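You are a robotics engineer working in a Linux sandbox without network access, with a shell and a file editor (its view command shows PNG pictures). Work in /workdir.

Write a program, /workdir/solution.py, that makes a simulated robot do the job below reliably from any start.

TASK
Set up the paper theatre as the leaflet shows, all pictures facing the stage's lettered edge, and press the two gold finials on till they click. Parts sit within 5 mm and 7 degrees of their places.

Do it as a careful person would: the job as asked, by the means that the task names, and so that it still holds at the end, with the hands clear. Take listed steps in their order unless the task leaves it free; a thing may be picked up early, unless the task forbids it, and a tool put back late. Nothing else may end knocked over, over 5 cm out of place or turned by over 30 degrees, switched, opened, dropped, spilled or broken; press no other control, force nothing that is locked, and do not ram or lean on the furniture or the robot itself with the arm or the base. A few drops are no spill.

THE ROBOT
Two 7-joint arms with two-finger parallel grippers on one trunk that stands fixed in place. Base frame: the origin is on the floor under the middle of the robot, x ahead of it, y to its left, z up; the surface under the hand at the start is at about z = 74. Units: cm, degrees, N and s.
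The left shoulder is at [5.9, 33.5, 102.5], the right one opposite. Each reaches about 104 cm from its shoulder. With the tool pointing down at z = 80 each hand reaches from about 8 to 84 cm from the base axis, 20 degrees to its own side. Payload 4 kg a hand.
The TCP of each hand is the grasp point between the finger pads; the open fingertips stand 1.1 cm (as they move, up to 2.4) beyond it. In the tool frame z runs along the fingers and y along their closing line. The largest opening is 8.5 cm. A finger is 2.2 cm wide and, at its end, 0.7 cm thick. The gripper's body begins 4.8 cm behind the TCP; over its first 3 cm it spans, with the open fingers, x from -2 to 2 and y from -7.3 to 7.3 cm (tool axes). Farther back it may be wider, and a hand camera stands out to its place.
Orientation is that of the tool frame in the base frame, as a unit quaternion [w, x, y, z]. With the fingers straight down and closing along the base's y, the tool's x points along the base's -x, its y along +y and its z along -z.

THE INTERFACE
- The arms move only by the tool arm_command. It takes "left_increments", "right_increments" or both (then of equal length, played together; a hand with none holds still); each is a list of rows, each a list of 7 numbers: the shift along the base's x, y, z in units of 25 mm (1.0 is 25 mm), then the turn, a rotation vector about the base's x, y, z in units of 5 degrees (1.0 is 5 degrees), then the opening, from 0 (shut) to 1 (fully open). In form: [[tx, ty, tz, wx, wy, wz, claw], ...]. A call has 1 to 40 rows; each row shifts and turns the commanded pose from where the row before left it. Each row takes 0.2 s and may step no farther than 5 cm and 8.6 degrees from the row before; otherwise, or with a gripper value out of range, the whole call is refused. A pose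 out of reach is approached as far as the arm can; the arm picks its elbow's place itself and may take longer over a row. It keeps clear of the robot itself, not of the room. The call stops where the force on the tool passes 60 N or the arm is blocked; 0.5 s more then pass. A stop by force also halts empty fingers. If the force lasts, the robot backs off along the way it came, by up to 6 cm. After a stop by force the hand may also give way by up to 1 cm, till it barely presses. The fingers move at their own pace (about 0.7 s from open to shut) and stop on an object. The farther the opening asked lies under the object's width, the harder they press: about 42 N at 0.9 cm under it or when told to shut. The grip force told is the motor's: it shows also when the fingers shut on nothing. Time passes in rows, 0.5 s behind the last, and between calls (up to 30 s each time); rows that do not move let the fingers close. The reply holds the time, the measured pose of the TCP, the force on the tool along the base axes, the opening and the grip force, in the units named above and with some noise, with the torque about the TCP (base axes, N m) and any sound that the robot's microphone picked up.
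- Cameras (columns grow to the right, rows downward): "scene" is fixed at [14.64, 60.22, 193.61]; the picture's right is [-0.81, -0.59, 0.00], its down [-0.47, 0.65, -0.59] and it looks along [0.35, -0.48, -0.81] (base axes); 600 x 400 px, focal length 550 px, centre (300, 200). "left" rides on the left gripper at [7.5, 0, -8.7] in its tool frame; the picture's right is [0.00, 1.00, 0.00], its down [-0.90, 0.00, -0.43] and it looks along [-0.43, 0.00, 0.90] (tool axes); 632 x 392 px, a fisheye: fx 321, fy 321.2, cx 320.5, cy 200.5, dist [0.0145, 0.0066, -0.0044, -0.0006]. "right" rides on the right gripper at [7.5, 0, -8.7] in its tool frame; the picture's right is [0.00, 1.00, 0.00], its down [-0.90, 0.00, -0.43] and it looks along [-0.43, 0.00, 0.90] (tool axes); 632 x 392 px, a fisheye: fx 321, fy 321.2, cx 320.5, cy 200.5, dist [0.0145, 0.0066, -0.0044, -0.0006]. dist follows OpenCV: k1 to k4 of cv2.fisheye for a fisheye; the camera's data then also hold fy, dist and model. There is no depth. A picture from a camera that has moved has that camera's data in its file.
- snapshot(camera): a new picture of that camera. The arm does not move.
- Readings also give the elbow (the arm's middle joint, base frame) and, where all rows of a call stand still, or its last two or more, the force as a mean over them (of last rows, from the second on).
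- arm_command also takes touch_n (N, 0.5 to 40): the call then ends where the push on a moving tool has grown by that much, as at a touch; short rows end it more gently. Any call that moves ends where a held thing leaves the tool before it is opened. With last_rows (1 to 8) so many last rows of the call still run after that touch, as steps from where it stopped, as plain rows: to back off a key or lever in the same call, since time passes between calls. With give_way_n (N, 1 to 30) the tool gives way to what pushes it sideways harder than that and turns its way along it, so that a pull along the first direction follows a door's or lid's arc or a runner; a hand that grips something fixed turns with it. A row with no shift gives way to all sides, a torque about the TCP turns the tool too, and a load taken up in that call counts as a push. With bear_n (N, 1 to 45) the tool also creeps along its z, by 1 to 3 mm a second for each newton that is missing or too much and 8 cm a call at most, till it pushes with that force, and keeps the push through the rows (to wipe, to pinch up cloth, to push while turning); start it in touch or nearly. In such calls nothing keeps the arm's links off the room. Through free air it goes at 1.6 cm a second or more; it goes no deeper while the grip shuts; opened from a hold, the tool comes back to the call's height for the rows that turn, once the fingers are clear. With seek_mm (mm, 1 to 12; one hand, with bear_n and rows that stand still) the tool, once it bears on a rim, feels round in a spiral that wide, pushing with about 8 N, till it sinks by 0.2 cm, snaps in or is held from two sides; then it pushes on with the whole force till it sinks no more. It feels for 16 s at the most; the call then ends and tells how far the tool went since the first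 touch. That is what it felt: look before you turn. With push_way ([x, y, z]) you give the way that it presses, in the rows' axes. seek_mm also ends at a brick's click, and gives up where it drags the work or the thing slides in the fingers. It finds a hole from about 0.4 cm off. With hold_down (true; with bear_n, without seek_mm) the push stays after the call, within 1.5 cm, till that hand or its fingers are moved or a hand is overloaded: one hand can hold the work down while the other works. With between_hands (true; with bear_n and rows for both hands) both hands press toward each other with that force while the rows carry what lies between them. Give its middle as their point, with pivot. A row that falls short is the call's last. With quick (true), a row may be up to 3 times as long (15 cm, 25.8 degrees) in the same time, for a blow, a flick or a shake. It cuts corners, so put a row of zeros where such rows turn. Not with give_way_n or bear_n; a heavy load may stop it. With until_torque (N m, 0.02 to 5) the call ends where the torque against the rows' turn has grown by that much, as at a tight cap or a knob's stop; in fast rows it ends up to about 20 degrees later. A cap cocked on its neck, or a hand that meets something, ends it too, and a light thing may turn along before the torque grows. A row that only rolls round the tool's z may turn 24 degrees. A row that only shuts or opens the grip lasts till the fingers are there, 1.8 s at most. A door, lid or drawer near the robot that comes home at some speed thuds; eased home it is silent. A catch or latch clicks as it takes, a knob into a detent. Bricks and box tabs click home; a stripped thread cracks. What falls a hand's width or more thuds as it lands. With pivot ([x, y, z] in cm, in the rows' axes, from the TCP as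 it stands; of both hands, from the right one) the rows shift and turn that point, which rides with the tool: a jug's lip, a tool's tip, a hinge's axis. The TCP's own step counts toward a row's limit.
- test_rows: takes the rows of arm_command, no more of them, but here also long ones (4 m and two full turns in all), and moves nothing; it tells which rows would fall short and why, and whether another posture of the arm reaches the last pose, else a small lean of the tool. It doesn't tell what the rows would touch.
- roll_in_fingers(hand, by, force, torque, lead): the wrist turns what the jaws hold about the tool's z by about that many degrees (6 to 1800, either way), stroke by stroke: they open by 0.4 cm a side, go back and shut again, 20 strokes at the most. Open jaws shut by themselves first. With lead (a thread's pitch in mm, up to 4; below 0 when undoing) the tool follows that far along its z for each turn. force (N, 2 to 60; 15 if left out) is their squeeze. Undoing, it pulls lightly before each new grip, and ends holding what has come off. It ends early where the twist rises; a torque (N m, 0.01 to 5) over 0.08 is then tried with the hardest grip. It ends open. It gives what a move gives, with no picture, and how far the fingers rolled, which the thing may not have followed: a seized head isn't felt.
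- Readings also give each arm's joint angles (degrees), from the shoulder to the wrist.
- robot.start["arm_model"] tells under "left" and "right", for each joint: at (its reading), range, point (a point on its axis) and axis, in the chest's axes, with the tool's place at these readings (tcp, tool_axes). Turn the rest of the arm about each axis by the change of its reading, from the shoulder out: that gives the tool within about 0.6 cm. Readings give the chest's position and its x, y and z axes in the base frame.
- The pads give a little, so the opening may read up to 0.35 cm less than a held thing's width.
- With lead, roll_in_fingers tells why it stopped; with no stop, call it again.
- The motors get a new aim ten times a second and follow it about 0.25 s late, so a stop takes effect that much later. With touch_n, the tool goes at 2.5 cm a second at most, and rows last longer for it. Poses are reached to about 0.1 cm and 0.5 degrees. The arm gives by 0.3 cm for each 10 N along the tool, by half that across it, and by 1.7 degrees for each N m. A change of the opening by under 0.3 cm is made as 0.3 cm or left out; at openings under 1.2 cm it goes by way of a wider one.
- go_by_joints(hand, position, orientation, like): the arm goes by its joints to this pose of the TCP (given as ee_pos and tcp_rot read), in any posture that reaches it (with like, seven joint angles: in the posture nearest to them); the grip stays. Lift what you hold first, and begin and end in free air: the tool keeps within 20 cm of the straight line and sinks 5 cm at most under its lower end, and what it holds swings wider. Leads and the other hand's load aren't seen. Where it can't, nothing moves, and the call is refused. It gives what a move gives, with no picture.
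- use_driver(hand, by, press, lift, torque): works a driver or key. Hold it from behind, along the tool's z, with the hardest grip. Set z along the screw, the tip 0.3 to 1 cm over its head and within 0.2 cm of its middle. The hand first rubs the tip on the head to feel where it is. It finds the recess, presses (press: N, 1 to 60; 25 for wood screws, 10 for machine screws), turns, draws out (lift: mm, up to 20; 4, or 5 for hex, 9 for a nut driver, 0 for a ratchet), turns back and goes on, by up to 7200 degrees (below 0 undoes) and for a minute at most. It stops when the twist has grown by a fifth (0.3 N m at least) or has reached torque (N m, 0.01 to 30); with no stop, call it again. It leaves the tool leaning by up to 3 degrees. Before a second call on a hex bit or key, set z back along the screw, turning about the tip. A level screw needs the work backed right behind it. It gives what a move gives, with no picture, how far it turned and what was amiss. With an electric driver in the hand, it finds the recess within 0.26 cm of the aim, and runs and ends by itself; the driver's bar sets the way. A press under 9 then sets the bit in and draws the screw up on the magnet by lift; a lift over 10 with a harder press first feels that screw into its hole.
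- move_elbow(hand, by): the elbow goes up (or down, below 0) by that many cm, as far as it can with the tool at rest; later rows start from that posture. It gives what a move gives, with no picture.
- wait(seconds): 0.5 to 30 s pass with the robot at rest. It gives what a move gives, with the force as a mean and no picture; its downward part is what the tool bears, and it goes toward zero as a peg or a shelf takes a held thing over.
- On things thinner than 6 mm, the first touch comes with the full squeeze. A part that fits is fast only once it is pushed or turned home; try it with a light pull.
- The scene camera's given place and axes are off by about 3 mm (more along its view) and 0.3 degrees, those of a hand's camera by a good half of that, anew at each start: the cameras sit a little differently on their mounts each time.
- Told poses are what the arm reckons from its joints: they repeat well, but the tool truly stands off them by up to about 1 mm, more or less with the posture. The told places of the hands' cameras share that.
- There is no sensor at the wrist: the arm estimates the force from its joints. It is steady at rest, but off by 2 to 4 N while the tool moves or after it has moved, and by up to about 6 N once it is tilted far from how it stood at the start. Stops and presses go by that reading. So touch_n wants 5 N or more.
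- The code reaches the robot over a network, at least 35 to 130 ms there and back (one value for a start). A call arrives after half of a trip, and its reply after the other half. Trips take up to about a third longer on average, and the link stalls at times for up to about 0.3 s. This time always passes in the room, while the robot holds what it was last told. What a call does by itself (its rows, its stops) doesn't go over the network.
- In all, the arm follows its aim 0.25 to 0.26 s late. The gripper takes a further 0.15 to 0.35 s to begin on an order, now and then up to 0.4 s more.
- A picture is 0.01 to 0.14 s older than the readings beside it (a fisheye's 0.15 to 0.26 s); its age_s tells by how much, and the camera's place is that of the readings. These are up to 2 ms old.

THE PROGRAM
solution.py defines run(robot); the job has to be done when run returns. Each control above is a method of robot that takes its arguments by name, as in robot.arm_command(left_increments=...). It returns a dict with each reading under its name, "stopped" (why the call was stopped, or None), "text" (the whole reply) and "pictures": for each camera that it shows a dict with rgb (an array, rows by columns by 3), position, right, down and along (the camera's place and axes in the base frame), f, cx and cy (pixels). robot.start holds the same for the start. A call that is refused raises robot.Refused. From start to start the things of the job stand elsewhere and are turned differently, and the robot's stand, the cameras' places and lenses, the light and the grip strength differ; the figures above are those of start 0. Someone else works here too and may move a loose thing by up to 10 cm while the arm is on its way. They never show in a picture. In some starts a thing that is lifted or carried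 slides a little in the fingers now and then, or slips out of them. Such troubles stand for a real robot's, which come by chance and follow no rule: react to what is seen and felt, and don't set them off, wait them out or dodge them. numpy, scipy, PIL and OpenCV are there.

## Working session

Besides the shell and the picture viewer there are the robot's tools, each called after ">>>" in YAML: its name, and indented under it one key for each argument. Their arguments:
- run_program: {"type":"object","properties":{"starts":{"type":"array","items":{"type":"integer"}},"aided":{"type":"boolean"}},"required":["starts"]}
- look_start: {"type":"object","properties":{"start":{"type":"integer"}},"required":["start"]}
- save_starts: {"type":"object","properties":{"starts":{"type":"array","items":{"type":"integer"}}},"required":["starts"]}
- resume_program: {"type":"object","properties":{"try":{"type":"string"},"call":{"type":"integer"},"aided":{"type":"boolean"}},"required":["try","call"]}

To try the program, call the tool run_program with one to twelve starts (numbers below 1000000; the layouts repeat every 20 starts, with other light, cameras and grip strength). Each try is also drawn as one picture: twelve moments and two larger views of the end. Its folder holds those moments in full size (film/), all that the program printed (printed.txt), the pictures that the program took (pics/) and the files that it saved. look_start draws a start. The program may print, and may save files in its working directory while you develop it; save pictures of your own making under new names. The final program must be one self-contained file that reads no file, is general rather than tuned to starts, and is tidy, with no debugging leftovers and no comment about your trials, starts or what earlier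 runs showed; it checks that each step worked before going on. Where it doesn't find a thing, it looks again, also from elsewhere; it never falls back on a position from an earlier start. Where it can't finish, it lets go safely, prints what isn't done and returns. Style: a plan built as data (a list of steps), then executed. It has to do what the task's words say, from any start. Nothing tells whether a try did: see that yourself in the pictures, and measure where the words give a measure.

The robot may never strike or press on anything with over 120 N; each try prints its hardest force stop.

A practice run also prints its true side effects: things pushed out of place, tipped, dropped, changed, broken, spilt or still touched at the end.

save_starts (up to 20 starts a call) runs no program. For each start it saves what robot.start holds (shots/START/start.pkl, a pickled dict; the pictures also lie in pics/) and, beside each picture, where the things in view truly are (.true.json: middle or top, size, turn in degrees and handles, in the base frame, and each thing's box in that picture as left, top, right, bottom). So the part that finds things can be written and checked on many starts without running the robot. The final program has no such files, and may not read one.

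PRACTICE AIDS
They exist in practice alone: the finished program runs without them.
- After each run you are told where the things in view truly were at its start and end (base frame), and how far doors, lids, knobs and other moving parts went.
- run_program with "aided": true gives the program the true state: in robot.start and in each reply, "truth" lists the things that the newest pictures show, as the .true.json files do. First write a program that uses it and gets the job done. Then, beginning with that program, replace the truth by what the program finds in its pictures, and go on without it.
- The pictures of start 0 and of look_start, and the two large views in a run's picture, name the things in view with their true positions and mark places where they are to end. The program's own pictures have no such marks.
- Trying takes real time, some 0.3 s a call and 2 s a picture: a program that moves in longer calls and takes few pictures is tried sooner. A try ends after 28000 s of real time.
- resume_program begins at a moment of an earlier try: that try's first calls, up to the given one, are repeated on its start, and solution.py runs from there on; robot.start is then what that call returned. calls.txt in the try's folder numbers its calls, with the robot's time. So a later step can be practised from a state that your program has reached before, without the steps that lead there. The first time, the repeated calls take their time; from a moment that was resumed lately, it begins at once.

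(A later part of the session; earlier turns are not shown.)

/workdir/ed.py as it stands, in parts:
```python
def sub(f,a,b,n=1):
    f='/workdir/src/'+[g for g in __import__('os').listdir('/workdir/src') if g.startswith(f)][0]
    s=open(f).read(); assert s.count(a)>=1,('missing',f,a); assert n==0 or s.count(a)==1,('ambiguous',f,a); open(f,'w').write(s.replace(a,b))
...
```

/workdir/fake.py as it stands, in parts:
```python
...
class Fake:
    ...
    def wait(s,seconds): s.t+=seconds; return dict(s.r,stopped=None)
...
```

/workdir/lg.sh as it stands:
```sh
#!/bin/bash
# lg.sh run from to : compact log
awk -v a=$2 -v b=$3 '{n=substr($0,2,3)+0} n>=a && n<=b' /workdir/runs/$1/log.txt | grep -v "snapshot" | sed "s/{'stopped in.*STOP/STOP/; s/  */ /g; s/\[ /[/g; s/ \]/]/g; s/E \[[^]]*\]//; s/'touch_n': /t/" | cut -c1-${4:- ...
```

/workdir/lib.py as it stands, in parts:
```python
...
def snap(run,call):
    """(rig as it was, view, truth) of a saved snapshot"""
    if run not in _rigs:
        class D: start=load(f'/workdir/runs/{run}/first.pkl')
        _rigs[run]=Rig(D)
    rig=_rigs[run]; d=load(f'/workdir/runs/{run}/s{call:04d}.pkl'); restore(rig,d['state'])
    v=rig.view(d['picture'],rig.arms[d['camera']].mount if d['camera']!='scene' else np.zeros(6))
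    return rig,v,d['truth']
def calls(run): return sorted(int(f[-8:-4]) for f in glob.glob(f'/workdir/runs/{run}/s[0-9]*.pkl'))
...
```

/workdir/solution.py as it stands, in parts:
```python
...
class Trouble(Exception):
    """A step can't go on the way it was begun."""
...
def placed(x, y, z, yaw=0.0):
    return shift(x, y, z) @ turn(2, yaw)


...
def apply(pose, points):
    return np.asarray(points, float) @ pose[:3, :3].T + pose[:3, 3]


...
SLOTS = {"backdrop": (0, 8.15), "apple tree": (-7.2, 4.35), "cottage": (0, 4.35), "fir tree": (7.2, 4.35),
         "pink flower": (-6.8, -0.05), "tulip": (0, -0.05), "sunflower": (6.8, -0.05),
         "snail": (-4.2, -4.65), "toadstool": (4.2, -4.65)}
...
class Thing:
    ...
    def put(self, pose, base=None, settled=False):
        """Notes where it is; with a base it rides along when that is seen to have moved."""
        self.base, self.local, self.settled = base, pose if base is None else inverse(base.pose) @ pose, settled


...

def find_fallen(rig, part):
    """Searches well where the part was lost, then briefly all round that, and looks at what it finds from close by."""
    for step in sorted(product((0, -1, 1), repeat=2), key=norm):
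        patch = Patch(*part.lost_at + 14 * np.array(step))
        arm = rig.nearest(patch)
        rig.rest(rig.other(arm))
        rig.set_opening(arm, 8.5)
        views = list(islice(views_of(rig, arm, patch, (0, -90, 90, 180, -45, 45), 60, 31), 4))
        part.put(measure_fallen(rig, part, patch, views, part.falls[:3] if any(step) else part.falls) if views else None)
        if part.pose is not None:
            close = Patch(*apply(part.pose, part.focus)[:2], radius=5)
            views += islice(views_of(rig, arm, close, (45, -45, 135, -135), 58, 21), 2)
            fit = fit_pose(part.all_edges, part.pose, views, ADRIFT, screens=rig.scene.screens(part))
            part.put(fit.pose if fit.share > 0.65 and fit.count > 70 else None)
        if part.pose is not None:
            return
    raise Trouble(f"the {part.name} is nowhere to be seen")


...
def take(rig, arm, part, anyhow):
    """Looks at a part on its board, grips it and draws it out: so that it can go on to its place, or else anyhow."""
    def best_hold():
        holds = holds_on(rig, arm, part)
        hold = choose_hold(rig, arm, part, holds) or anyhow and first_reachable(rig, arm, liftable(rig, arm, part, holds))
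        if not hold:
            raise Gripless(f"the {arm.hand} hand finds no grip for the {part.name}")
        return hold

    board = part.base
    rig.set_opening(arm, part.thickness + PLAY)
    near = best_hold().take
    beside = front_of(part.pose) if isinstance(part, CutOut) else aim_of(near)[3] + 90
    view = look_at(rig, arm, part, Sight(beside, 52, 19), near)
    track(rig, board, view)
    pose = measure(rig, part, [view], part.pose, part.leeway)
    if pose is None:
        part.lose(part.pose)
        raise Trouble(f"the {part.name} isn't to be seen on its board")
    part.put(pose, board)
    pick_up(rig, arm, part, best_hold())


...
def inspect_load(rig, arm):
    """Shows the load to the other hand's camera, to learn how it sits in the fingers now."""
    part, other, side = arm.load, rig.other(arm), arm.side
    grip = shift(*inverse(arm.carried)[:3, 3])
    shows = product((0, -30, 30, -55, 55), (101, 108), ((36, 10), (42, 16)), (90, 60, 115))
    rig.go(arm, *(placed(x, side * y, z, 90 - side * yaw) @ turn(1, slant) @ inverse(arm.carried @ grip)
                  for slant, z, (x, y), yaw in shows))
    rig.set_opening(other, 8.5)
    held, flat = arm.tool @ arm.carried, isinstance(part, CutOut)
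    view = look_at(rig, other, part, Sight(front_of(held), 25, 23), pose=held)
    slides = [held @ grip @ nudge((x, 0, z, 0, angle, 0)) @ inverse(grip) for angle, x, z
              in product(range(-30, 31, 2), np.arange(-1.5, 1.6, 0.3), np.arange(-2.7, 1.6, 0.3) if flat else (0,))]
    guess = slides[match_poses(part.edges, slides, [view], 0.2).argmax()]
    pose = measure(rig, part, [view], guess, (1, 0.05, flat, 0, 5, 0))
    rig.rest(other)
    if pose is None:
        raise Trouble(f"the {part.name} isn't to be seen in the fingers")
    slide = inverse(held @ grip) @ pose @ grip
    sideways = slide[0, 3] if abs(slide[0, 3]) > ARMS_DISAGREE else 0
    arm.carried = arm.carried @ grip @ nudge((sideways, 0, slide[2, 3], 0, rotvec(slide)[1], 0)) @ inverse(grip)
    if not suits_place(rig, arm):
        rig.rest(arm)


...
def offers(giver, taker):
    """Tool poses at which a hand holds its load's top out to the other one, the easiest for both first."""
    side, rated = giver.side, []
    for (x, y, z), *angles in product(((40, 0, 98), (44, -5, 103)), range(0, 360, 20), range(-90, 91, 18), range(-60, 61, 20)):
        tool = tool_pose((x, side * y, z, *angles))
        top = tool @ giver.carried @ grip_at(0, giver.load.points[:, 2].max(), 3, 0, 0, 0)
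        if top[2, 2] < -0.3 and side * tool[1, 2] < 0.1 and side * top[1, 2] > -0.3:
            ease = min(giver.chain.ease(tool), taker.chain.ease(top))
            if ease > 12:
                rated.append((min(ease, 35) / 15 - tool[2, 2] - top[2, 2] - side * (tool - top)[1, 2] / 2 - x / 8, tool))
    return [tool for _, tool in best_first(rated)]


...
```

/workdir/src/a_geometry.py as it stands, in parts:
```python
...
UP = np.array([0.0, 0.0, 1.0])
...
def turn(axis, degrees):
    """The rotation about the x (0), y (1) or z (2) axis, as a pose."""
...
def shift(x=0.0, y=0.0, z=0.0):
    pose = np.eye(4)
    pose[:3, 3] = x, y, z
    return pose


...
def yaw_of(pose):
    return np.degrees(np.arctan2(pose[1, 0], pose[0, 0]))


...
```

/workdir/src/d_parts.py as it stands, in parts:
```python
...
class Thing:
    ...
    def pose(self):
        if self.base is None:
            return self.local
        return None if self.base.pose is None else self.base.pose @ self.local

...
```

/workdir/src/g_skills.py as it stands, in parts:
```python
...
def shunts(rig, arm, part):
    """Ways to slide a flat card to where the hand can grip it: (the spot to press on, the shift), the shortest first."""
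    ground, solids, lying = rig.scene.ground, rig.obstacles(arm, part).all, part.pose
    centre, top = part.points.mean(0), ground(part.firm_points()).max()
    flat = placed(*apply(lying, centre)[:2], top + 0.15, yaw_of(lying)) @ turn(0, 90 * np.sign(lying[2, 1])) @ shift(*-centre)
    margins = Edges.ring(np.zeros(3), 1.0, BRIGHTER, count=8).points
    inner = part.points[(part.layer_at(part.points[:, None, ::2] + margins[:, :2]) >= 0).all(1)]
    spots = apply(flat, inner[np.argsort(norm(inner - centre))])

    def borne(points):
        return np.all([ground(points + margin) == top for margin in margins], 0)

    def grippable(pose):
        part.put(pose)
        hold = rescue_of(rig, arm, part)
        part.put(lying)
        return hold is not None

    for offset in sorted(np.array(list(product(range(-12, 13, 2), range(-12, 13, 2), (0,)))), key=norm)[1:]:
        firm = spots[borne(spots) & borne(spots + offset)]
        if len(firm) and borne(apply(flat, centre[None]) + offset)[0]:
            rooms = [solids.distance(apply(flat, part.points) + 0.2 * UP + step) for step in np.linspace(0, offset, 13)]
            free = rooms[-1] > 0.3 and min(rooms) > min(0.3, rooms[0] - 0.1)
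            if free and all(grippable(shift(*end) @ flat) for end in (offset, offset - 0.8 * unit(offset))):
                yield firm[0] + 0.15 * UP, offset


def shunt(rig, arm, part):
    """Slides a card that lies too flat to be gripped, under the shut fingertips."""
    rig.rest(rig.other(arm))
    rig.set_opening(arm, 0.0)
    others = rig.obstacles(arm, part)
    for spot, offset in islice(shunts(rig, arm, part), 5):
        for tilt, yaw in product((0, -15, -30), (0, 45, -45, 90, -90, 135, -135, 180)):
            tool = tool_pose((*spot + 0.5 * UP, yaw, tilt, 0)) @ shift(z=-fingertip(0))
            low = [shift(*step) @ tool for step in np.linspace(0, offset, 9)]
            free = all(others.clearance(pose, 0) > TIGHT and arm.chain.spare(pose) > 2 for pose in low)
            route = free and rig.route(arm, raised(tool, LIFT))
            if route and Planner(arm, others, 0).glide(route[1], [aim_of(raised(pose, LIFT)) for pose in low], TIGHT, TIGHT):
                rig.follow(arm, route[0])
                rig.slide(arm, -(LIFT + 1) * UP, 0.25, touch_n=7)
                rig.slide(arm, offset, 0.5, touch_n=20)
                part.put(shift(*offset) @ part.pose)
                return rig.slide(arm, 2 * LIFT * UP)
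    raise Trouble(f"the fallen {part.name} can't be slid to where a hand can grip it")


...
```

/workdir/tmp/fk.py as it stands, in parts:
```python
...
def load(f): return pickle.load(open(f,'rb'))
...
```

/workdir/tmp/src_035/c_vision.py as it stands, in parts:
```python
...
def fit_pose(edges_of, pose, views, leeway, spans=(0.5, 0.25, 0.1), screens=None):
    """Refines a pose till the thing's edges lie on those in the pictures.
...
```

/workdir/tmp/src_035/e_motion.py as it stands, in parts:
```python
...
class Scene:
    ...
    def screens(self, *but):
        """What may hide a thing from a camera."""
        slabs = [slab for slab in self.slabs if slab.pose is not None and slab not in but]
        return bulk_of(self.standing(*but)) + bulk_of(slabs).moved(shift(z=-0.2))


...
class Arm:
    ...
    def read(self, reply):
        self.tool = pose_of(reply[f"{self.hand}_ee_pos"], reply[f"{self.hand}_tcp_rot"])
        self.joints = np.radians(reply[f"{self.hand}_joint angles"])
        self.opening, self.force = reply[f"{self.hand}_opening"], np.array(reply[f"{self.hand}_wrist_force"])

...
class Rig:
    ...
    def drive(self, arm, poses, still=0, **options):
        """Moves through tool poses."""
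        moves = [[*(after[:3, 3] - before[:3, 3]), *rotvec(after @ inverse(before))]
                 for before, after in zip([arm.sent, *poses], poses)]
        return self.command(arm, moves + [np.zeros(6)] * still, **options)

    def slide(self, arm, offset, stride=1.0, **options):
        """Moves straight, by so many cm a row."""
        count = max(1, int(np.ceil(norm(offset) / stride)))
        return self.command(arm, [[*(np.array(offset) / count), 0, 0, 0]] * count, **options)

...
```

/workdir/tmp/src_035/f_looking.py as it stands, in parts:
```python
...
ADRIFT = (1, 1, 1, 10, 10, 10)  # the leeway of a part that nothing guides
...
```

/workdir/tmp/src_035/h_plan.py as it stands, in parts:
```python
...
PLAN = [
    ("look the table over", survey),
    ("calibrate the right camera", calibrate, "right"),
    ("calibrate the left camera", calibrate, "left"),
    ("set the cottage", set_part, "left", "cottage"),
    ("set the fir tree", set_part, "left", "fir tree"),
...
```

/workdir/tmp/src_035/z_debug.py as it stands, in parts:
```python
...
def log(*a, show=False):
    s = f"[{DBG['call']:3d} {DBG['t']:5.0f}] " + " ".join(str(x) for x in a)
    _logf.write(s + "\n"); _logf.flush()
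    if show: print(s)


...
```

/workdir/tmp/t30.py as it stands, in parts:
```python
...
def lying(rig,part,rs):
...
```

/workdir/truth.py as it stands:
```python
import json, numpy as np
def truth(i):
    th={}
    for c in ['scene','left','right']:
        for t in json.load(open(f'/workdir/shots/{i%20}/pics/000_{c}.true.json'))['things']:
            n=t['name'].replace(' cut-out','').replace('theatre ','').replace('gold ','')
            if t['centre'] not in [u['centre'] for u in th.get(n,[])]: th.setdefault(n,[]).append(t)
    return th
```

```bash
cd /workdir; sed -n 133,165p runs/035_start209/calls.txt | tr '\n' ';'; cat > mkres2.py <<'E'
"""mkres2.py start donor_run step lost_x lost_y: resume state for a clean run (survey and calibrate anew)"""
import sys,pickle,base64,glob,zlib,numpy as np
start,run,step,name,x,y=sys.argv[1:7]; step=int(step)
st=pickle.load(open(sorted(glob.glob(f'/workdir/runs/{run}/step{step:02d}_*'))[0],'rb'))
first=pickle.load(open(f'/workdir/shots/{start}/start.pkl','rb')); first.pop('truth',None)
for p in first['pictures'].values(): p['rgb']=np.zeros_like(p['rgb'])
st['first']=first; st['step']=0; st['call']=0; st['arms']={}; st['things'][name]=(None,None)
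open('/workdir/tmp/res.py','w').write(f"""
RESUME = pickle.loads(zlib.decompress(base64.b64decode({base64.b64encode(zlib.compress(pickle.dumps(st,2)))!r})))
def wake(rig):
    reply = rig.robot.wait(seconds=0.5)
    for arm in rig.arms.values():
        arm.read(reply); arm.sent = arm.tool; arm.asked = min(arm.opening, 8.5)
    rig.scene.parts[{name!r}].lost_at = np.array([{x}, {y}])
PLAN[:] = [("wake", wake)] + PLAN[:3] + PLAN[{step}:{step}+1] + PLAN[-1:]
ATTEMPTS = 3
""")
E
python3 mkres2.py 209 034_start189 6 backdrop 72.4 33.5; ./build.sh src/z_debug.py tmp/res.py
```

```text
133 289.1 s arm_command;134 291.4 s go_by_joints;135 292.5 s wait;136 292.6 s snapshot;137 306.0 s go_by_joints;138 307.1 s wait;139 307.2 s snapshot;140 309.6 s arm_command;141 310.7 s wait;142 310.8 s snapshot;143 312.4 s arm_command;144 313.5 s wait;145 313.6 s snapshot;146 318.9 s arm_command;147 320.0 s wait;148 320.1 s snapshot;149 322.1 s arm_command;150 323.2 s wait;151 323.3 s snapshot;152 334.5 s go_by_joints;153 337.3 s arm_command;154 339.9 s arm_command;155 341.1 s wait;156 341.1 s snapshot;157 342.3 s wait;158 342.4 s snapshot;159 344.8 s snapshot;160 347.6 s arm_command;161 364.4 s go_by_joints;162 365.5 s wait;163 365.6 s snapshot;164 367.9 s go_by_joints;165 369.0 s wait;
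```

>>> resume_program:
  try: "035_start209"
  call: 159
  aided: true

```text
start 209: the program ran to its end; ended at 1111 s after 289 calls; force stops 0; side effects: none; picture: runs/037_start209/film.png
truly, at the start (base frame, cm): theatre stage middle [59.5, -2.2, 75.5], turned 28.0 degrees; sky backdrop cut-out middle [72.4, 33.5, 82.6], turned -84.0 degrees; apple tree cut-out middle [72.9, -26.5, 80.7], turned -88.0 degrees; cottage cut-out middle [65.1, 26.1, 79.5], turned -84.0 degrees; fir tree cut-out middle [63.9, 37.0, 80.8], turned -84.0 degrees; pink flower cut-out middle [64.6, -26.7, 78.9], turned -88.0 degrees; sunflower cut-out middle [57.1, 34.8, 78.9], turned -84.0 degrees; tulip cut-out middle [58.3, 24.4, 78.8], turned -84.0 degrees; toadstool cut-out middle [50.9, 27.1, 77.2], turned -84.0 degrees; snail cut-out middle [56.1, -27.0, 77.1], turned -88.0 degrees; theatre post middle [74.9, -35.4, 83.9], turned -88.0 degrees; theatre post middle [67.9, -35.6, 83.9], turned -88.0 degrees; theatre arch middle [64.6, -43.5, 79.1], turned -178.0 degrees; gold finial middle [70.5, -24.0, 76.6], turned -18.0 degrees; gold finial middle [49.6, -27.5, 76.6], turned -108.0 degrees; arch parts board middle [64.4, -35.2, 75.4], turned -88.0 degrees
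truly, at the end (base frame, cm): theatre stage middle [59.5, -2.2, 75.5], turned 28.0 degrees; sky backdrop cut-out middle [78.0, 34.7, 75.5], turned -85.0 degrees; apple tree cut-out middle [51.2, -1.9, 82.1], turned 28.0 degrees; cottage cut-out middle [57.5, 1.7, 80.9], turned 28.0 degrees; fir tree cut-out middle [63.9, 5.1, 82.2], turned 28.0 degrees; pink flower cut-out middle [64.7, -26.7, 78.9], turned -88.0 degrees; sunflower cut-out middle [57.1, 34.8, 78.9], turned -84.0 degrees; tulip cut-out middle [58.3, 24.4, 78.8], turned -84.0 degrees; toadstool cut-out middle [50.9, 27.1, 77.2], turned -84.0 degrees; snail cut-out middle [56.2, -27.0, 77.1], turned -88.0 degrees; theatre post middle [74.9, -35.4, 83.9], turned -88.0 degrees; theatre post middle [67.9, -35.6, 83.9], turned -88.0 degrees; theatre arch middle [64.6, -43.5, 79.1], turned -178.0 degrees; gold finial middle [70.5, -24.1, 76.6], turned -18.0 degrees; gold finial middle [49.7, -27.5, 76.6], turned -108.0 degrees; slotted scenery board middle [61.4, 32.3, 74.8], turned -84.0 degrees
Trouble: no hand finds a grip on the fallen backdrop.
Trouble: no hand finds a grip on the fallen backdrop.
Trouble: no hand finds a grip on the fallen backdrop.
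Not done: set the backdrop.
[289  1111] END cpu 82
```

```bash
cd /workdir; ./lg.sh 037_start209 30 110 190 | grep -v "snapshot\|fit measure_fallen\|go_b" | grep "{t\|find_fallen\|TROUBLE\|op 0\.\|STEP" | head -40
```

```text
[36 418] STEP 4 set_part left backdrop cpu 5
[54 442] fit find_fallen backdrop share 0.95 n 1490 moved [-0.01 0.03 -0.01] [0.14 -0.08 -0.01] at [71.05 32.91 76.59] 95.7 [(54, [79.0, 33.7, 75.4], -84.0, 99)]
[56 455] arm_ l 1 [39.99 40. 104.98 60.1 0.06 0.1] F [0.5 -0.4 0.2] op 0.0 21.9  
[58 465] arm_ l 12 {t7} [74.95 33.29 78.38 0.11 0. 0.23] F [1.3 0.4 0.9] op 0.0 20.3  STOP stopped in row 12 (left hand): the force on the tool changed by as much as was asked; the 
[59 468] arm_ l 12 {t20} [70.99 37.27 78.37 0.11 0.11 0.23] F [0.6 -0.2 0.3] op 0.0 19.6  
[60 470] arm_ l 4 [70.97 37.26 82.32 0.11 0.11 0.11] F [-0.8 -1.2 -0.4] op 0.0 21.9  
[79 512] fit find_fallen backdrop share 0.94 n 1477 moved [-0.02 0.04 -0.02] [0.13 -0.03 0.03] at [70.91 33.07 76.59] 95.5 [(79, [78.9, 33.8, 75.4], -84.0, 99)]
[81 525] arm_ l 1 [40.02 39.97 105.01 59.85 0.31 0.08] F [1.4 1. -0.1] op 0.0 24.5  
[83 535] arm_ l 12 {t7} [74.88 33.45 78.35 -0.11 0.23 0.11] F [-0.1 1. 2.1] op 0.0 19.3  STOP stopped in row 12 (left hand): the force on the tool changed by as much as was asked; the 
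[84 538] arm_ l 12 {t20} [70.92 37.39 78.41 -0.11 0.34 0.11] F [0.9 -0.3 -0.8] op 0.0 20.5  
[85 540] arm_ l 4 [70.84 37.39 82.29 -0.11 -0.11 -0.] F [-0.9 0.8 -0.9] op 0.0 24.5  
[104 581] fit find_fallen backdrop share 0.93 n 1455 moved [-0.04 0.03 0.] [0.07 -0. 0.14] at [70.77 33.2 76.65] 95.4 [(104, [78.7, 33.9, 75.4], -85.0, 99)]
[106 594] arm_ l 1 [40.03 39.99 105.03 60.1 0.21 0.14] F [0. 0.8 -1.3] op 0.0 23.4  
[108 605] arm_ l 12 {t7} [74.72 33.54 78.35 0.11 0. 0.] F [0. -0.5 1.7] op 0.0 20.0  STOP stopped in row 12 (left hand): the force on the tool changed by as much as was asked; the 
[109 608] arm_ l 12 {t20} [70.71 37.57 78.43 0.23 0.11 -0.] F [1.4 0.3 0.1] op 0.0 20.1  
[110 609] arm_ l 4 [70.67 37.51 82.34 0.11 0.11 -0.] F [-0.1 0.7 -1.] op 0.0 23.8  
[110 609] TROUBLE no hand finds a grip on the fallen backdrop
```

```bash
cd /workdir; cat > tmp/e.py <<'E'
from ed import *
sub('g','''                rig.slide(arm, offset, 0.5, touch_n=20)
''','''                rig.drive(arm, [shift(*step - 0.5 * UP) @ arm.tool for step in np.linspace(0, offset, 20)], touch_n=35)
''')
E
PYTHONPATH=$PYTHONPATH:/workdir python3 tmp/e.py; wc -l runs/037_start209/calls.txt; sed -n '1,2p;195,196p' runs/037_start209/calls.txt; ls runs/037_start209/step*; python3 mkres.py 037_start209 36 6; echo 'PLAN[7:-1] = []; ATTEMPTS = 2' >> tmp/res.py; ./build.sh src/z_debug.py tmp/res.py
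```

```text
448 runs/037_start209/calls.txt
1 3.7 s go_by_joints
2 6.0 s go_by_joints
195 418.0 s snapshot
196 421.0 s arm_command
runs/037_start209/step00_c0000.pkl
runs/037_start209/step01_c0001.pkl
runs/037_start209/step02_c0008.pkl
runs/037_start209/step03_c0021.pkl
runs/037_start209/step04_c0036.pkl
runs/037_start209/step04_c0119.pkl
runs/037_start209/step04_c0203.pkl
step 6 call 36
```

```bash
cd /workdir; echo 'Backdrop.lost_at = np.array([74.0, 33.5])' >> tmp/res.py; ./build.sh src/z_debug.py tmp/res.py
```

```text
(no output)
```

>>> resume_program:
  try: "037_start209"
  call: 195
  aided: true

```text
start 209: the program ran to its end; ended at 712 s after 127 calls; force stops 0; side effects: none; picture: runs/038_start209/film.png
truly, at the start (base frame, cm): theatre stage middle [59.5, -2.2, 75.5], turned 28.0 degrees; sky backdrop cut-out middle [72.4, 33.5, 82.6], turned -84.0 degrees; apple tree cut-out middle [72.9, -26.5, 80.7], turned -88.0 degrees; cottage cut-out middle [65.1, 26.1, 79.5], turned -84.0 degrees; fir tree cut-out middle [63.9, 37.0, 80.8], turned -84.0 degrees; pink flower cut-out middle [64.6, -26.7, 78.9], turned -88.0 degrees; sunflower cut-out middle [57.1, 34.8, 78.9], turned -84.0 degrees; tulip cut-out middle [58.3, 24.4, 78.8], turned -84.0 degrees; toadstool cut-out middle [50.9, 27.1, 77.2], turned -84.0 degrees; snail cut-out middle [56.1, -27.0, 77.1], turned -88.0 degrees; theatre post middle [74.9, -35.4, 83.9], turned -88.0 degrees; theatre post middle [67.9, -35.6, 83.9], turned -88.0 degrees; theatre arch middle [64.6, -43.5, 79.1], turned -178.0 degrees; gold finial middle [70.5, -24.0, 76.6], turned -18.0 degrees; gold finial middle [49.6, -27.5, 76.6], turned -108.0 degrees; arch parts board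 middle [64.4, -35.2, 75.4], turned -88.0 degrees
truly, at the end (base frame, cm): theatre stage middle [59.5, -2.2, 75.5], turned 28.0 degrees; sky backdrop cut-out middle [36.6, -30.9, 74.1], turned 0.0 degrees; apple tree cut-out middle [51.2, -1.9, 82.1], turned 28.0 degrees; cottage cut-out middle [57.5, 1.7, 80.9], turned 28.0 degrees; fir tree cut-out middle [63.9, 5.1, 82.2], turned 28.0 degrees; pink flower cut-out middle [64.7, -26.7, 78.9], turned -88.0 degrees; sunflower cut-out middle [57.1, 34.8, 78.9], turned -84.0 degrees; tulip cut-out middle [58.3, 24.4, 78.8], turned -84.0 degrees; toadstool cut-out middle [50.9, 27.1, 77.2], turned -84.0 degrees; snail cut-out middle [56.2, -27.0, 77.1], turned -88.0 degrees; theatre post middle [74.9, -35.4, 83.9], turned -88.0 degrees; theatre post middle [67.9, -35.6, 83.9], turned -88.0 degrees; theatre arch middle [64.6, -43.5, 79.1], turned -178.0 degrees; gold finial middle [70.5, -24.1, 76.6], turned -18.0 degrees; gold finial middle [49.7, -27.5, 76.6], turned -108.0 degrees; slotted scenery board middle [61.4, 32.3, 74.8], turned -84.0 degrees
Trouble: the backdrop isn't to be seen in the fingers.
Trouble: the backdrop isn't to be seen in the fingers.
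Not done: set the backdrop.
[163   712] END cpu 29
```

```bash
cd /workdir; r=$(ls -d runs/*_start209 | tail -1); echo $r; ./lg.sh ${r#runs/} 30 400 190 | grep -v "snapshot\|fit measure_fallen" | grep "{t\|find_fallen\|TROUBLE\|op 0\.[0-9]* [1-9]\|STEP\|hand_over" | cut -c1-170 | head -60
```

```text
runs/038_start209
[36 0] STEP 6 set_part left backdrop cpu 1
[54 442] fit find_fallen backdrop share 0.96 n 1549 moved [-0.02 0.04 -0.02] [0.16 -0.01 -0.02] at [71.06 32.92 76.57] 95.7 [(54, [79.0, 33.7, 75.4], -84.0, 99)]
[56 455] arm_ l 1 [39.97 39.96 104.98 60. 0.1 -0.06] F [-0.2 0.4 0.2] op 0.0 22.0  
[57 461] go_b l 0 J [-11. 71. -43. 37. 41. 81. 166.] [74.95 33.33 80.73 -0. 0. -0.11] F [0.5 0.9 1.] op 0.0 21.0  
[58 464] arm_ l 12 {t7} [74.99 33.34 78.35 -0. -0. 0.] F [2. 0.9 1.5] op 0.0 20.0  STOP stopped in row 12 (left hand): the force on the tool changed by as much as was ask
[59 469] arm_ l 20 {t35} [71.2 37.05 78.34 -0. 0.34 -0.23] F [2.3 -2.4 5.5] op 0.0 19.7  
[60 470] arm_ l 4 [71.01 37.33 81.86 -0. 0. -0.11] F [-0.4 0.1 -0.3] op 0.0 21.8  
[79 512] fit find_fallen backdrop share 0.88 n 1399 moved [-0.02 -0.02 0.01] [-0.07 0.03 0.02] at [68.06 35.93 75.78] 95.1 [(79, [76.1, 36.6, 75.7], -85.0, 90)]
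[81 525] arm_ l 1 [39.99 40. 105. 60.1 -0.1 0.06] F [0.4 0.9 1.] op 0.0 24.4  
[82 542] go_b l 0 J [5. 68. 30. 38. -28. 79. -167.] [74.99 36.58 80.77 -0.23 -0.23 -0.] F [0.6 1. 1.8] op 0.0 24.2  
[83 546] arm_ l 12 {t7} [74.97 36.52 78.4 -0.23 -0.23 -0.] F [1. -0.7 0.6] op 0.0 20.4  STOP stopped in row 12 (left hand): the force on the tool changed by as much as wa
[84 550] arm_ l 20 {t35} [73.23 36.54 78.38 -0.34 0.34 0.] F [3.3 0.4 4.4] op 0.0 20.1  
[85 552] arm_ l 4 [72.94 36.62 81.89 -0.23 -0.11 -0.] F [0.5 -1.2 -1.] op 0.0 24.4  
[104 575] fit find_fallen backdrop share 0.87 n 1377 moved [0.01 -0.02 -0.01] [-0.17 0.02 -0.19] at [66.44 36.04 75.77] 94.3 [(104, [74.5, 36.6, 75.7], -86.0, 90)]
[109 587] arm_ l 4 {t12} [69.6 47.47 77.42 -175.9 -0.46 39.93] F [-0.1 0.1 0.] op 2.67 0.1  
[111 594] arm_ l 26 [69.67 47.57 95.63 -176.28 -0.84 40.05] F [-0.6 -0.2 -2.5] op 0.28 25.2  
[113 598] arm_ l 3 [69.64 47.58 97.13 -176.14 -0.79 40.05] F [-0.4 0.4 -2.9] op 0.32 25.8  
[114 602] go_b l 0 J [11. 21. -2. 82. -54. 92. 83.] [39.95 0.01 118. 79.86 -54.01 19.74] F [-0.9 -0.9 -4.1] op 0.32 25.6  
[115 604] arm_ l 7 [39.99 0.05 97.98 79.92 -53.9 19.85] F [-1.5 -0.7 -2.4] op 0.32 25.5  
[117 605] fit hand_over backdrop share 0.00 n 0 moved [0. 0. 0.] [0. 0. 0.] at [35.15 -6.81 88.1] 66.1 [(117, [36.4, -12.1, 93.6], -114.0, 42)]
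[118 610] arm_ l 11 [40.02 -0.07 98.03 100.27 -18.14 -0.] F [0. 0.2 -2.] op 0.28 24.8  
[120 611] fit hand_over backdrop share 0.00 n 0 moved [0. 0. 0.] [0. 0. 0.] at [40.03 -0.1 85.06] 100.3 [(120, [41.4, -7.4, 86.9], -77.0, 74)]
[121 613] arm_ l 3 [39.98 -0.07 102.01 100.27 -18.14 -0.] F [-0.4 -0.3 -1.9] op 0.28 25.6  
[122 620] go_b l 0 J [11. 33. -2. 112. -86. 71. 165.] [44.03 -5.01 102.99 80.06 -72.24 -20.05] F [-1.7 -1. -3.1] op 0.28 25.3  
[124 621] fit hand_over backdrop share 0.00 n 0 moved [0. 0. 0.] [0. 0. 0.] at [44.77 -15.82 95.87] 86.3 [(124, [41.7, -18.2, 102.6], -93.0, 28)]
[126 631] arm_ r 4 {t12} [38.9 -19.59 109.73 -100.13 -17.84 19.78] F [0.1 -1. -0.3] op 1.48 0.0  
[127 632] arm_ r 1 [38.89 -19.59 109.73 -100.13 -17.84 19.78] F [-0.3 -0.8 -0.1] op 0.28 25.3  
[133 647] go_b r 0 J [34. 12. -4. 100. 1. 68. 142.] [35.95 -9.99 100.95 -0.11 -0.11 0.11] F [-0.5 -0.1 -1.1] op 0.28 24.8  
[138 656] TROUBLE the backdrop isn't to be seen in the fingers
[139 661] arm_ r 8 {t20} [35.99 -10.03 112.92 -0.23 -0.12 0.23] F [0.1 -0.4 -3.5] op 0.28 24.9  
[140 664] arm_ r 10 [38.96 -36.03 105.07 -59.84 -0.04 -0.16] F [0.5 1.2 -1.8] op 0.28 25.1  
[144 668] STEP 6 set_part left backdrop cpu 26
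[146 675] arm_ r 10 [35.96 -10. 100.99 0.11 -0.11 0.23] F [1.1 -1.3 -2.5] op 0.28 25.1  
[150 682] TROUBLE the backdrop isn't to be seen in the fingers
[151 687] arm_ r 8 {t20} [36.06 -10. 113.01 0.11 0. 0.23] F [0.4 -0.3 -3.2] op 0.28 24.9  
[152 690] arm_ r 10 [38.98 -36.01 105.02 -60. 0.1 0.06] F [1.1 0.2 -2.8] op 0.28 25.1  
[157 699] arm_ r 10 [36.02 -21.95 91.55 -0. 0.11 -0.23] F [-0.2 -1.2 -1.2] op 0.28 25.0  
[158 701] arm_ r 5 {t8} [36.04 -21.94 90.1 -0.12 0.46 -0.23] F [-0.8 1.1 -1.8] op 0.28 24.7  STOP stopped in row 5 (right hand): the force on the tool changed by as much 
[161 707] arm_ r 8 {t20} [35.96 -22. 100.37 -0.11 -0.11 0.11] F [-0.5 -0.2 -2.7] op 1.48 0.1  
```

```bash
cd /workdir; ./lg.sh 038_start209 124 138 220 | grep -v snapshot | cut -c1-220; ls runs/038_start209/o01[1-4]*; python3 - <<'E'
import cv2,glob,numpy as np
fs=sorted(glob.glob('/workdir/runs/038_start209/o01[1-4]*backdrop*'))
fs=[f for f in fs if int(f.split('/o')[1][:4]) in (117,120,124,135,136,137,138)][:4]
print(fs)
ims=[cv2.resize(cv2.imread(f),(632,392)) for f in fs]
cv2.imwrite('/workdir/tmp/a.png',np.vstack([np.hstack(ims[:2]),np.hstack(ims[2:4])]))
E
```

```text
[124 621] fit hand_over backdrop share 0.00 n 0 moved [0. 0. 0.] [0. 0. 0.] at [44.77 -15.82 95.87] 86.3 [(124, [41.7, -18.2, 102.6], -93.0, 28)]
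[125 628] arm_ r 14 [37.39 -20.56 113.33 -100.16 -17.94 19.85] F [0. -0.4 -0.6] op 1.48 0.0  
[126 631] arm_ r 4 {t12} [38.9 -19.59 109.73 -100.13 -17.84 19.78] F [0.1 -1. -0.3] op 1.48 0.0  
[127 632] arm_ r 1 [38.89 -19.59 109.73 -100.13 -17.84 19.78] F [-0.3 -0.8 -0.1] op 0.28 25.3  
[128 633] arm_ l 1 [44.01 -5.02 103. 80. -72.17 -19.99] F [-1.3 -1.2 -2.5] op 1.48 0.1  
[129 635] arm_ l 7 [44.39 1.81 105.06 80.16 -72.14 -20.06] F [-0.8 -1.9 -2.7] op 1.48 0.0  
[130 637] arm_ l 5 [44.36 1.77 117.96 80.06 -72.14 -19.93] F [-1.8 1. -3.9] op 1.48 0.1  
[131 642] go_b l 0 J [-10. 4. 2. 83. -0. 93. 132.] [40.02 39.98 115.05 60.1 -0.06 -0.1] F [0. -2.5 -0.4] op 1.48 0.2  
[132 643] arm_ l 5 [39.97 39.98 104.96 60.1 -0.1 0.06] F [0.5 0.9 0.1] op 1.48 0.0  
[133 647] go_b r 0 J [34. 12. -4. 100. 1. 68. 142.] [35.95 -9.99 100.95 -0.11 -0.11 0.11] F [-0.5 -0.1 -1.1] op 0.28 24.8  
[134 649] arm_ l 1 [39.98 39.98 104.98 60.1 -0.06 -0.1] F [-0.1 0.2 0.1] op 8.48 0.0  
[135 652] arm_ l 10 [36.22 8.45 104.79 29.98 -40.07 -0.04] F [-1.2 0.7 -2.7] op 8.48 0.1  
[137 653] fit measure backdrop share 0.07 n 18 moved [0.49 0. -0.02] [-0. 2.18 0.] at [34.53 -9.99 86.58] 179.8 [(137, [36.5, -10.0, 93.1], 0.0, 2)]
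[138 656] arm_ l 10 [40.04 40.06 105.05 60.1 0.06 0.1] F [-1.1 -0.5 -0.3] op 8.48 0.0  
[138 656] TROUBLE the backdrop isn't to be seen in the fingers
runs/038_start209/o0117_backdrop.jpg
runs/038_start209/o0120_backdrop.jpg
runs/038_start209/o0124_backdrop.jpg
runs/038_start209/o0137_backdrop.jpg
runs/038_start209/o0144_slab.jpg
runs/038_start209/o0149_backdrop.jpg
['/workdir/runs/038_start209/o0117_backdrop.jpg', '/workdir/runs/038_start209/o0120_backdrop.jpg', '/workdir/runs/038_start209/o0124_backdrop.jpg', '/workdir/runs/038_start209/o0137_backdrop.jpg']
```

View /workdir/tmp/a.png

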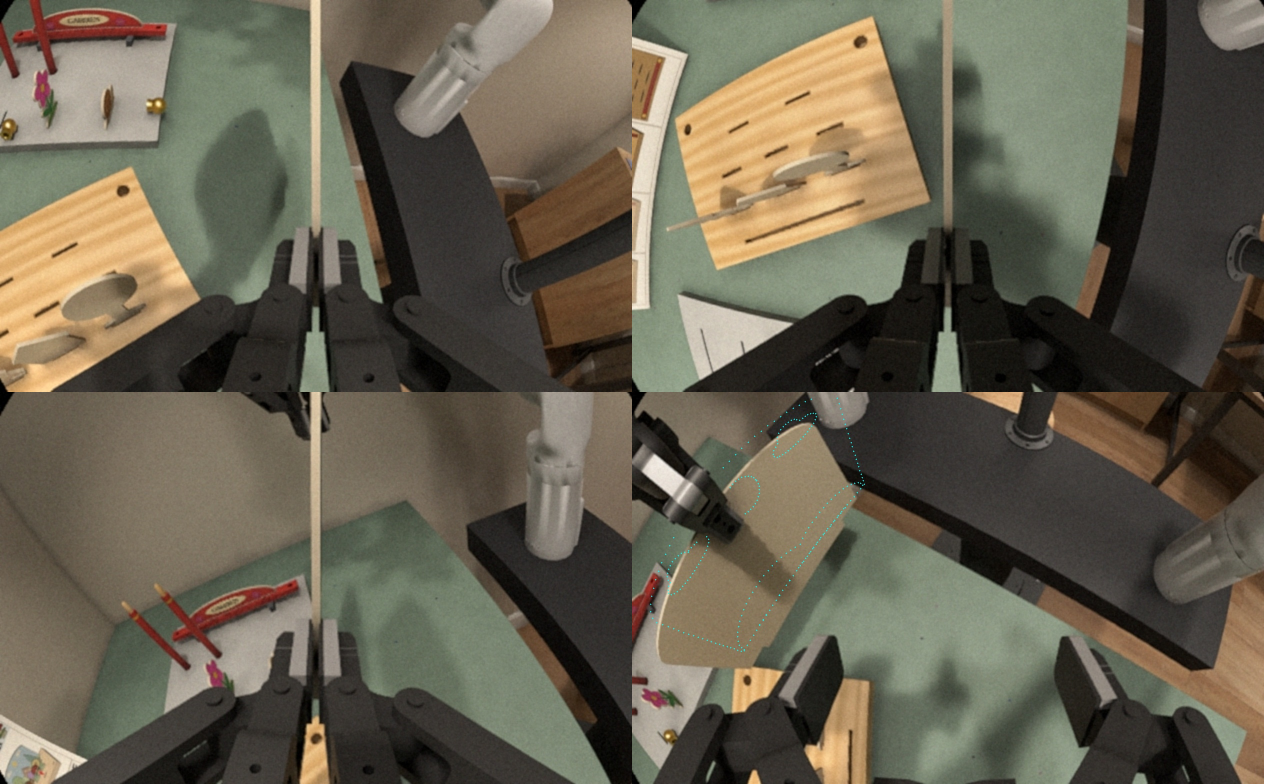

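```bash
cd /workdir; cat > tmp/t38.py <<'E'
exec(open('/workdir/lib.py').read())
import re
for f in sorted(glob.glob('/workdir/runs/03[3478]_*/log.txt')):
    run=f.split('/')[-2]; seen=set()
    for l in open(f):
        m=re.match(r'\[ *(\d+).*fit find_fallen (.*?) share ([\d.]+) n (\d+)',l)
        if not m or 'post' in m[2] or float(m[3])<.65 or int(m[4])<70 or m[2] in seen: continue
        seen.add(m[2]); call=int(m[1]); cs=[c for c in calls(run) if c<=call][-6:]
        vs=[snap(run,c)[1] for c in cs]; rig=snap(run,call)[0]; part=rig.scene.parts[m[2]]; sc=rig.scene.screens(part)
        if part.pose is None: continue
        out=[]
        for P in (part.pose,part.pose@turn(2,180)):
            a=fit_pose(part.all_edges,P,vs,ADRIFT,screens=sc); b=fit_pose(part.edges,a.pose,vs,ADRIFT,screens=sc)
            out.append(f'front_z {-a.pose[2,1]:.2f} yaw {yaw_of(a.pose):.0f} all {a.share:.2f}/{a.count} face {b.share:.2f}/{b.count}')
        print(run,m[2],' | '.join(out),l[l.rfind('[('):].strip()[-22:],flush=True)
E
timeout 200 python3 tmp/t38.py
```

```text
033_start173 toadstool front_z -0.01 yaw -95 all 0.89/300 face 0.91/222 | front_z 0.03 yaw 86 all 0.56/124 face 0.47/60 8.9, 77.2], -95.0, 0)]
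033_start176 toadstool front_z 1.00 yaw -98 all 0.93/707 face 0.93/708 | front_z -1.00 yaw 83 all 0.70/401 face 0.00/0 .0, 75.7], -98.0, 90)]
033_start177 tulip front_z 0.00 yaw -92 all 0.76/292 face 0.76/206 | front_z 0.01 yaw 88 all 0.51/176 face 0.17/23 3.8, 78.8], -92.0, 0)]
034_start180 backdrop front_z -0.78 yaw -87 all 0.88/984 face 0.00/0 | front_z 0.79 yaw 92 all 0.02/26 face 0.03/34 .7, 80.9], -87.0, 51)]
034_start180 pink flower front_z -0.04 yaw -110 all 0.89/387 face 0.95/294 | front_z 0.07 yaw 70 all 0.47/177 face 0.18/29 .9, 78.9], -109.0, 3)]
034_start181 backdrop front_z -0.01 yaw -98 all 0.77/155 face 0.00/0 | front_z 0.01 yaw 79 all 0.25/71 face 0.23/63 2.2, 82.6], -97.0, 0)]
034_start181 arch front_z -0.00 yaw -177 all 0.91/755 face 0.93/655 | front_z 0.03 yaw 3 all 0.69/629 face 0.79/527 .8, 79.1], -177.0, 0)]
034_start183 backdrop front_z -0.72 yaw -89 all 0.91/876 face 0.00/0 | front_z 0.77 yaw 95 all 0.04/41 face 0.04/43 .6, 81.5], -89.0, 45)]
034_start183 arch front_z -0.01 yaw -177 all 0.94/550 face 0.94/550 | front_z 0.03 yaw 3 all 0.82/546 face 0.92/255 .3, 79.1], -177.0, 0)]
034_start184 pink flower front_z 0.01 yaw -100 all 0.79/257 face 0.83/145 | front_z 0.02 yaw 81 all 0.47/172 face 0.00/0 .1, 80.1], -100.0, 0)]
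034_start185 arch front_z -0.01 yaw 177 all 0.86/293 face 0.87/294 | front_z 0.04 yaw -3 all 0.79/286 face 0.84/179 2.1, 79.1], 177.0, 0)]
034_start186 apple tree front_z 1.00 yaw 87 all 0.95/912 face 0.95/910 | front_z -1.00 yaw -94 all 0.75/517 face 0.00/0 7.8, 74.1], 87.0, 90)]
034_start187 arch front_z -0.00 yaw 179 all 0.92/798 face 0.92/649 | front_z 0.02 yaw -1 all 0.76/644 face 0.80/565 0.5, 79.1], 179.0, 0)]
034_start189 cottage front_z -0.00 yaw -85 all 0.79/219 face 0.80/222 | front_z -0.02 yaw 96 all 0.72/102 face 0.00/0 6.2, 79.5], -84.0, 0)]
034_start190 cottage front_z -0.00 yaw -102 all 0.90/170 face 0.79/85 | front_z 0.01 yaw 76 all 0.36/79 face 0.35/60 .9, 79.5], -102.0, 0)]
034_start190 backdrop front_z 0.01 yaw -102 all 0.79/438 face 0.78/434 | front_z -0.00 yaw 78 all 0.85/231 face 0.00/0 .6, 82.6], -102.0, 0)]
034_start191 toadstool front_z 1.00 yaw -85 all 0.94/708 face 0.94/708 | front_z -1.00 yaw 96 all 0.72/407 face 0.00/0 .3, 75.7], -85.0, 90)]
034_start191 arch front_z -0.01 yaw -179 all 0.91/546 face 0.91/546 | front_z 0.06 yaw 1 all 0.83/533 face 0.94/274 .8, 79.1], -179.0, 0)]
037_start209 backdrop front_z -0.99 yaw 96 all 0.95/1490 face 0.00/0 | front_z 0.99 yaw -84 all 0.77/1254 face 0.77/1263 .7, 75.4], -84.0, 99)]
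038_start209 backdrop front_z -0.99 yaw 96 all 0.96/1549 face 0.00/0 | front_z 0.99 yaw -84 all 0.77/1304 face 0.77/1305 .7, 75.4], -84.0, 99)]
```

```bash
cd /workdir; cat > tmp/e.py <<'E'
from ed import *
sub('f','''def find_fallen(rig, part):''','''def right_way_round(rig, part, views, pose):
    """A card's outline may be the same from behind, so its picture has to tell which side is its front."""
    own, turned = (fit_pose(part.edges, pose @ turn(2, flip), views, ADRIFT, screens=rig.scene.screens(part))
                   for flip in (0, 180))
    return turned.pose if part.name in SLOTS and turned.share > 0.6 and turned.count > own.count else pose


def find_fallen(rig, part):''')
sub('f','''            part.put(fit.pose if fit.share > 0.65 and fit.count > 70 else None)
''','''            part.put(right_way_round(rig, part, views, fit.pose) if fit.share > 0.65 and fit.count > 70 else None)
''')
sub('g','''              in product(range(-30, 31, 2), np.arange(-1.5, 1.6, 0.3), np.arange(-2.7, 1.6, 0.3) if flat else (0,))]
''','''              in product(range(-30, 31, 2), np.arange(-2.7, 2.8, 0.3), np.arange(-2.7, 2.5, 0.3) if flat else (0,))]
''')
sub('g','''    if pose is None:
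        raise Trouble(f"the {part.name} isn't to be seen in the fingers")
''','''    if pose is None:
        if flat and part.lost_at is not None:
            arm.carried = arm.carried @ turn(2, 180)    # what was seen may have been its back
        raise Trouble(f"the {part.name} isn't to be seen in the fingers")
''')
sub('g','''    flat = placed(*apply(lying, centre)[:2], top + 0.15, yaw_of(lying)) @ turn(0, 90 * np.sign(lying[2, 1])) @ shift(*-centre)
''','''    level = turn(2, yaw_of(lying)) @ turn(0, 90 * np.sign(lying[2, 1]))
    flat = shift(*apply(lying, centre)[:2], top + 0.15) @ level @ shift(*-centre)
''')
sub('g','''    for (x, y, z), *angles in product(((40, 0, 98), (44, -5, 103)), range(0, 360, 20), range(-90, 91, 18), range(-60, 61, 20)):
''','''    spots = ((40, 0, 98), (44, -5, 103))
    for (x, y, z), *angles in product(spots, range(0, 360, 20), range(-90, 91, 18), range(-60, 61, 20)):
''')
E
PYTHONPATH=$PYTHONPATH:/workdir python3 tmp/e.py; ./build.sh; awk 'length>125{print FNR": "$0}' solution.py; ./build.sh src/z_debug.py tmp/res.py
```

```text
(no output)
```

>>> resume_program:
  try: "037_start209"
  call: 195
  aided: true

```text
start 209: the program ran to its end; ended at 689 s after 100 calls; force stops 0; side effects: none; picture: runs/039_start209/film.png
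truly, at the start (base frame, cm): theatre stage middle [59.5, -2.2, 75.5], turned 28.0 degrees; sky backdrop cut-out middle [72.4, 33.5, 82.6], turned -84.0 degrees; apple tree cut-out middle [72.9, -26.5, 80.7], turned -88.0 degrees; cottage cut-out middle [65.1, 26.1, 79.5], turned -84.0 degrees; fir tree cut-out middle [63.9, 37.0, 80.8], turned -84.0 degrees; pink flower cut-out middle [64.6, -26.7, 78.9], turned -88.0 degrees; sunflower cut-out middle [57.1, 34.8, 78.9], turned -84.0 degrees; tulip cut-out middle [58.3, 24.4, 78.8], turned -84.0 degrees; toadstool cut-out middle [50.9, 27.1, 77.2], turned -84.0 degrees; snail cut-out middle [56.1, -27.0, 77.1], turned -88.0 degrees; theatre post middle [74.9, -35.4, 83.9], turned -88.0 degrees; theatre post middle [67.9, -35.6, 83.9], turned -88.0 degrees; theatre arch middle [64.6, -43.5, 79.1], turned -178.0 degrees; gold finial middle [70.5, -24.0, 76.6], turned -18.0 degrees; gold finial middle [49.6, -27.5, 76.6], turned -108.0 degrees; arch parts board middle [64.4, -35.2, 75.4], turned -88.0 degrees
truly, at the end (base frame, cm): theatre stage middle [59.5, -2.2, 75.5], turned 28.0 degrees; sky backdrop cut-out middle [49.5, 33.4, 79.7], turned 155.0 degrees; apple tree cut-out middle [51.2, -1.9, 82.1], turned 28.0 degrees; cottage cut-out middle [57.5, 1.7, 80.9], turned 28.0 degrees; fir tree cut-out middle [63.9, 5.1, 82.2], turned 28.0 degrees; pink flower cut-out middle [64.7, -26.7, 78.9], turned -88.0 degrees; tulip cut-out middle [58.3, 24.4, 78.8], turned -84.0 degrees; snail cut-out middle [56.2, -27.0, 77.1], turned -88.0 degrees; theatre post middle [74.9, -35.4, 83.9], turned -88.0 degrees; theatre post middle [67.9, -35.6, 83.9], turned -88.0 degrees; theatre arch middle [64.6, -43.5,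 79.1], turned -178.0 degrees; gold finial middle [70.5, -24.1, 76.6], turned -18.0 degrees; gold finial middle [49.7, -27.5, 76.6], turned -108.0 degrees; slotted scenery board middle [61.4, 32.3, 74.8], turned -84.0 degrees; arch parts board middle [64.4, -35.2, 75.4], turned -88.0 degrees
Trouble: the fingers missed the backdrop.
Trouble: the left hand has no free way.
Trouble: the right hand has no free way.
Not done: set the backdrop.
[136   688] END cpu 31
```

```bash
cd /workdir; r=$(ls -d runs/*_start209 | tail -1); echo $r; ./lg.sh ${r#runs/} 30 400 190 | grep -v "snapshot\|fit measure_fallen" | grep "{t\|fit \|TROUBLE\|STEP" | cut -c1-190 | head -60
```

```text
runs/039_start209
[36 0] STEP 6 set_part left backdrop cpu 1
[54 441] fit find_fallen backdrop share 0.92 n 1482 moved [-0.02 0.03 -0.01] [0.1 -0.04 -0.04] at [71.06 32.89 76.58] 95.7 [(54, [79.0, 33.7, 75.4], -84.0, 99)]
[58 464] arm_ l 12 {t7} [75. 33.31 78.37 0.11 0.11 0.34] F [0.7 -0.4 1.2] op 0.0 20.1  STOP stopped in row 12 (left hand): the force on the tool changed by as much as was asked; the 
[59 469] arm_ l 20 {t35} [71.18 37.17 78.32 0.11 0.23 -0.] F [0.9 -0.7 7.2] op 0.0 20.0  
[79 511] fit find_fallen backdrop share 0.88 n 1400 moved [-0.01 -0.01 -0.01] [-0.08 0.02 0.03] at [68.06 35.94 75.79] 94.9 [(79, [76.1, 36.6, 75.7], -85.0, 90)]
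[83 546] arm_ l 12 {t7} [75.17 35.55 78.4 -0.23 -0. 0.] F [1.1 -0.8 0.6] op 0.0 19.8  STOP stopped in row 12 (left hand): the force on the tool changed by as much as was asked; the 
[84 550] arm_ l 20 {t35} [73.3 35.58 78.38 -0.34 0.46 0.] F [2.4 0.2 5.4] op 0.0 19.7  
[104 578] fit find_fallen backdrop share 0.86 n 1364 moved [0.01 -0.02 -0.04] [-0.25 -0.12 -0.05] at [66.45 36.04 75.74] 94.4 [(104, [74.5, 36.6, 75.7], -86.0, 90)]
[108 588] fit check_unmoved backdrop share 0.67 n 155 moved [0.18 0.1 0.] [0. 0. 0.] at [66.52 35.84 75.68] -85.5 [(108, [74.5, 36.6, 75.7], -86.0, 90)]
[109 590] arm_ l 4 {t12} [69.68 47.47 77.52 4.52 -0.03 -39.41] F [-2.3 1.3 0.2] op 2.72 0.1  
[116 607] fit hand_over backdrop share 0.00 n 0 moved [0. 0. 0.] [0. 0. 0.] at [35.12 -6.94 87.97] -113.9 [(116, [36.5, -12.2, 94.0], -113.0, 40)]
[120 633] arm_ r 3 {t12} [37.91 -17.64 100.85 79.63 35.77 19.73] F [-0.2 -5.7 0.9] op 1.53 0.1  
[122 635] TROUBLE the fingers missed the backdrop
[123 639] arm_ l 8 {t20} [42.49 5.49 101.9 -99.77 53.59 -19.92] F [-3. -1.1 -4.4] op 0.32 24.8  
[123 639] TROUBLE the left hand has no free way
[123 639] STEP 6 set_part left backdrop cpu 28
[123 639] TROUBLE the right hand has no free way
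[124 642] arm_ l 8 {t20} [44.82 10.8 105.85 -99.91 53.73 -19.95] F [-1.4 -1.9 -3.7] op 0.32 25.4  
[131 674] fit gold_balls slab share 0.82 n 23 moved [-0.21 0.04 -0.1] [0. 0. 0.] at [49.59 -27.56 76.59] 0.0 
[131 674] fit gold_balls slab share 0.79 n 22 moved [-0.02 -0.24 -0.04] [0. 0. 0.] at [70.58 -24.24 76.65] 0.0 
[131 674] TROUBLE the left hand has no free way
[132 681] arm_ l 40 {t6} [39.97 40. 99.21 60. -0.11 -0.2] F [0.5 0.5 1.8] op 0.28 25.4  STOP stopped in row 13 (left hand): the force on the tool changed by as much as was asked; the 
[134 684] arm_ l 8 {t20} [39.98 39.99 100.37 60. -0.06 -0.1] F [1.1 -0.1 -0.4] op 1.48 0.0  
```

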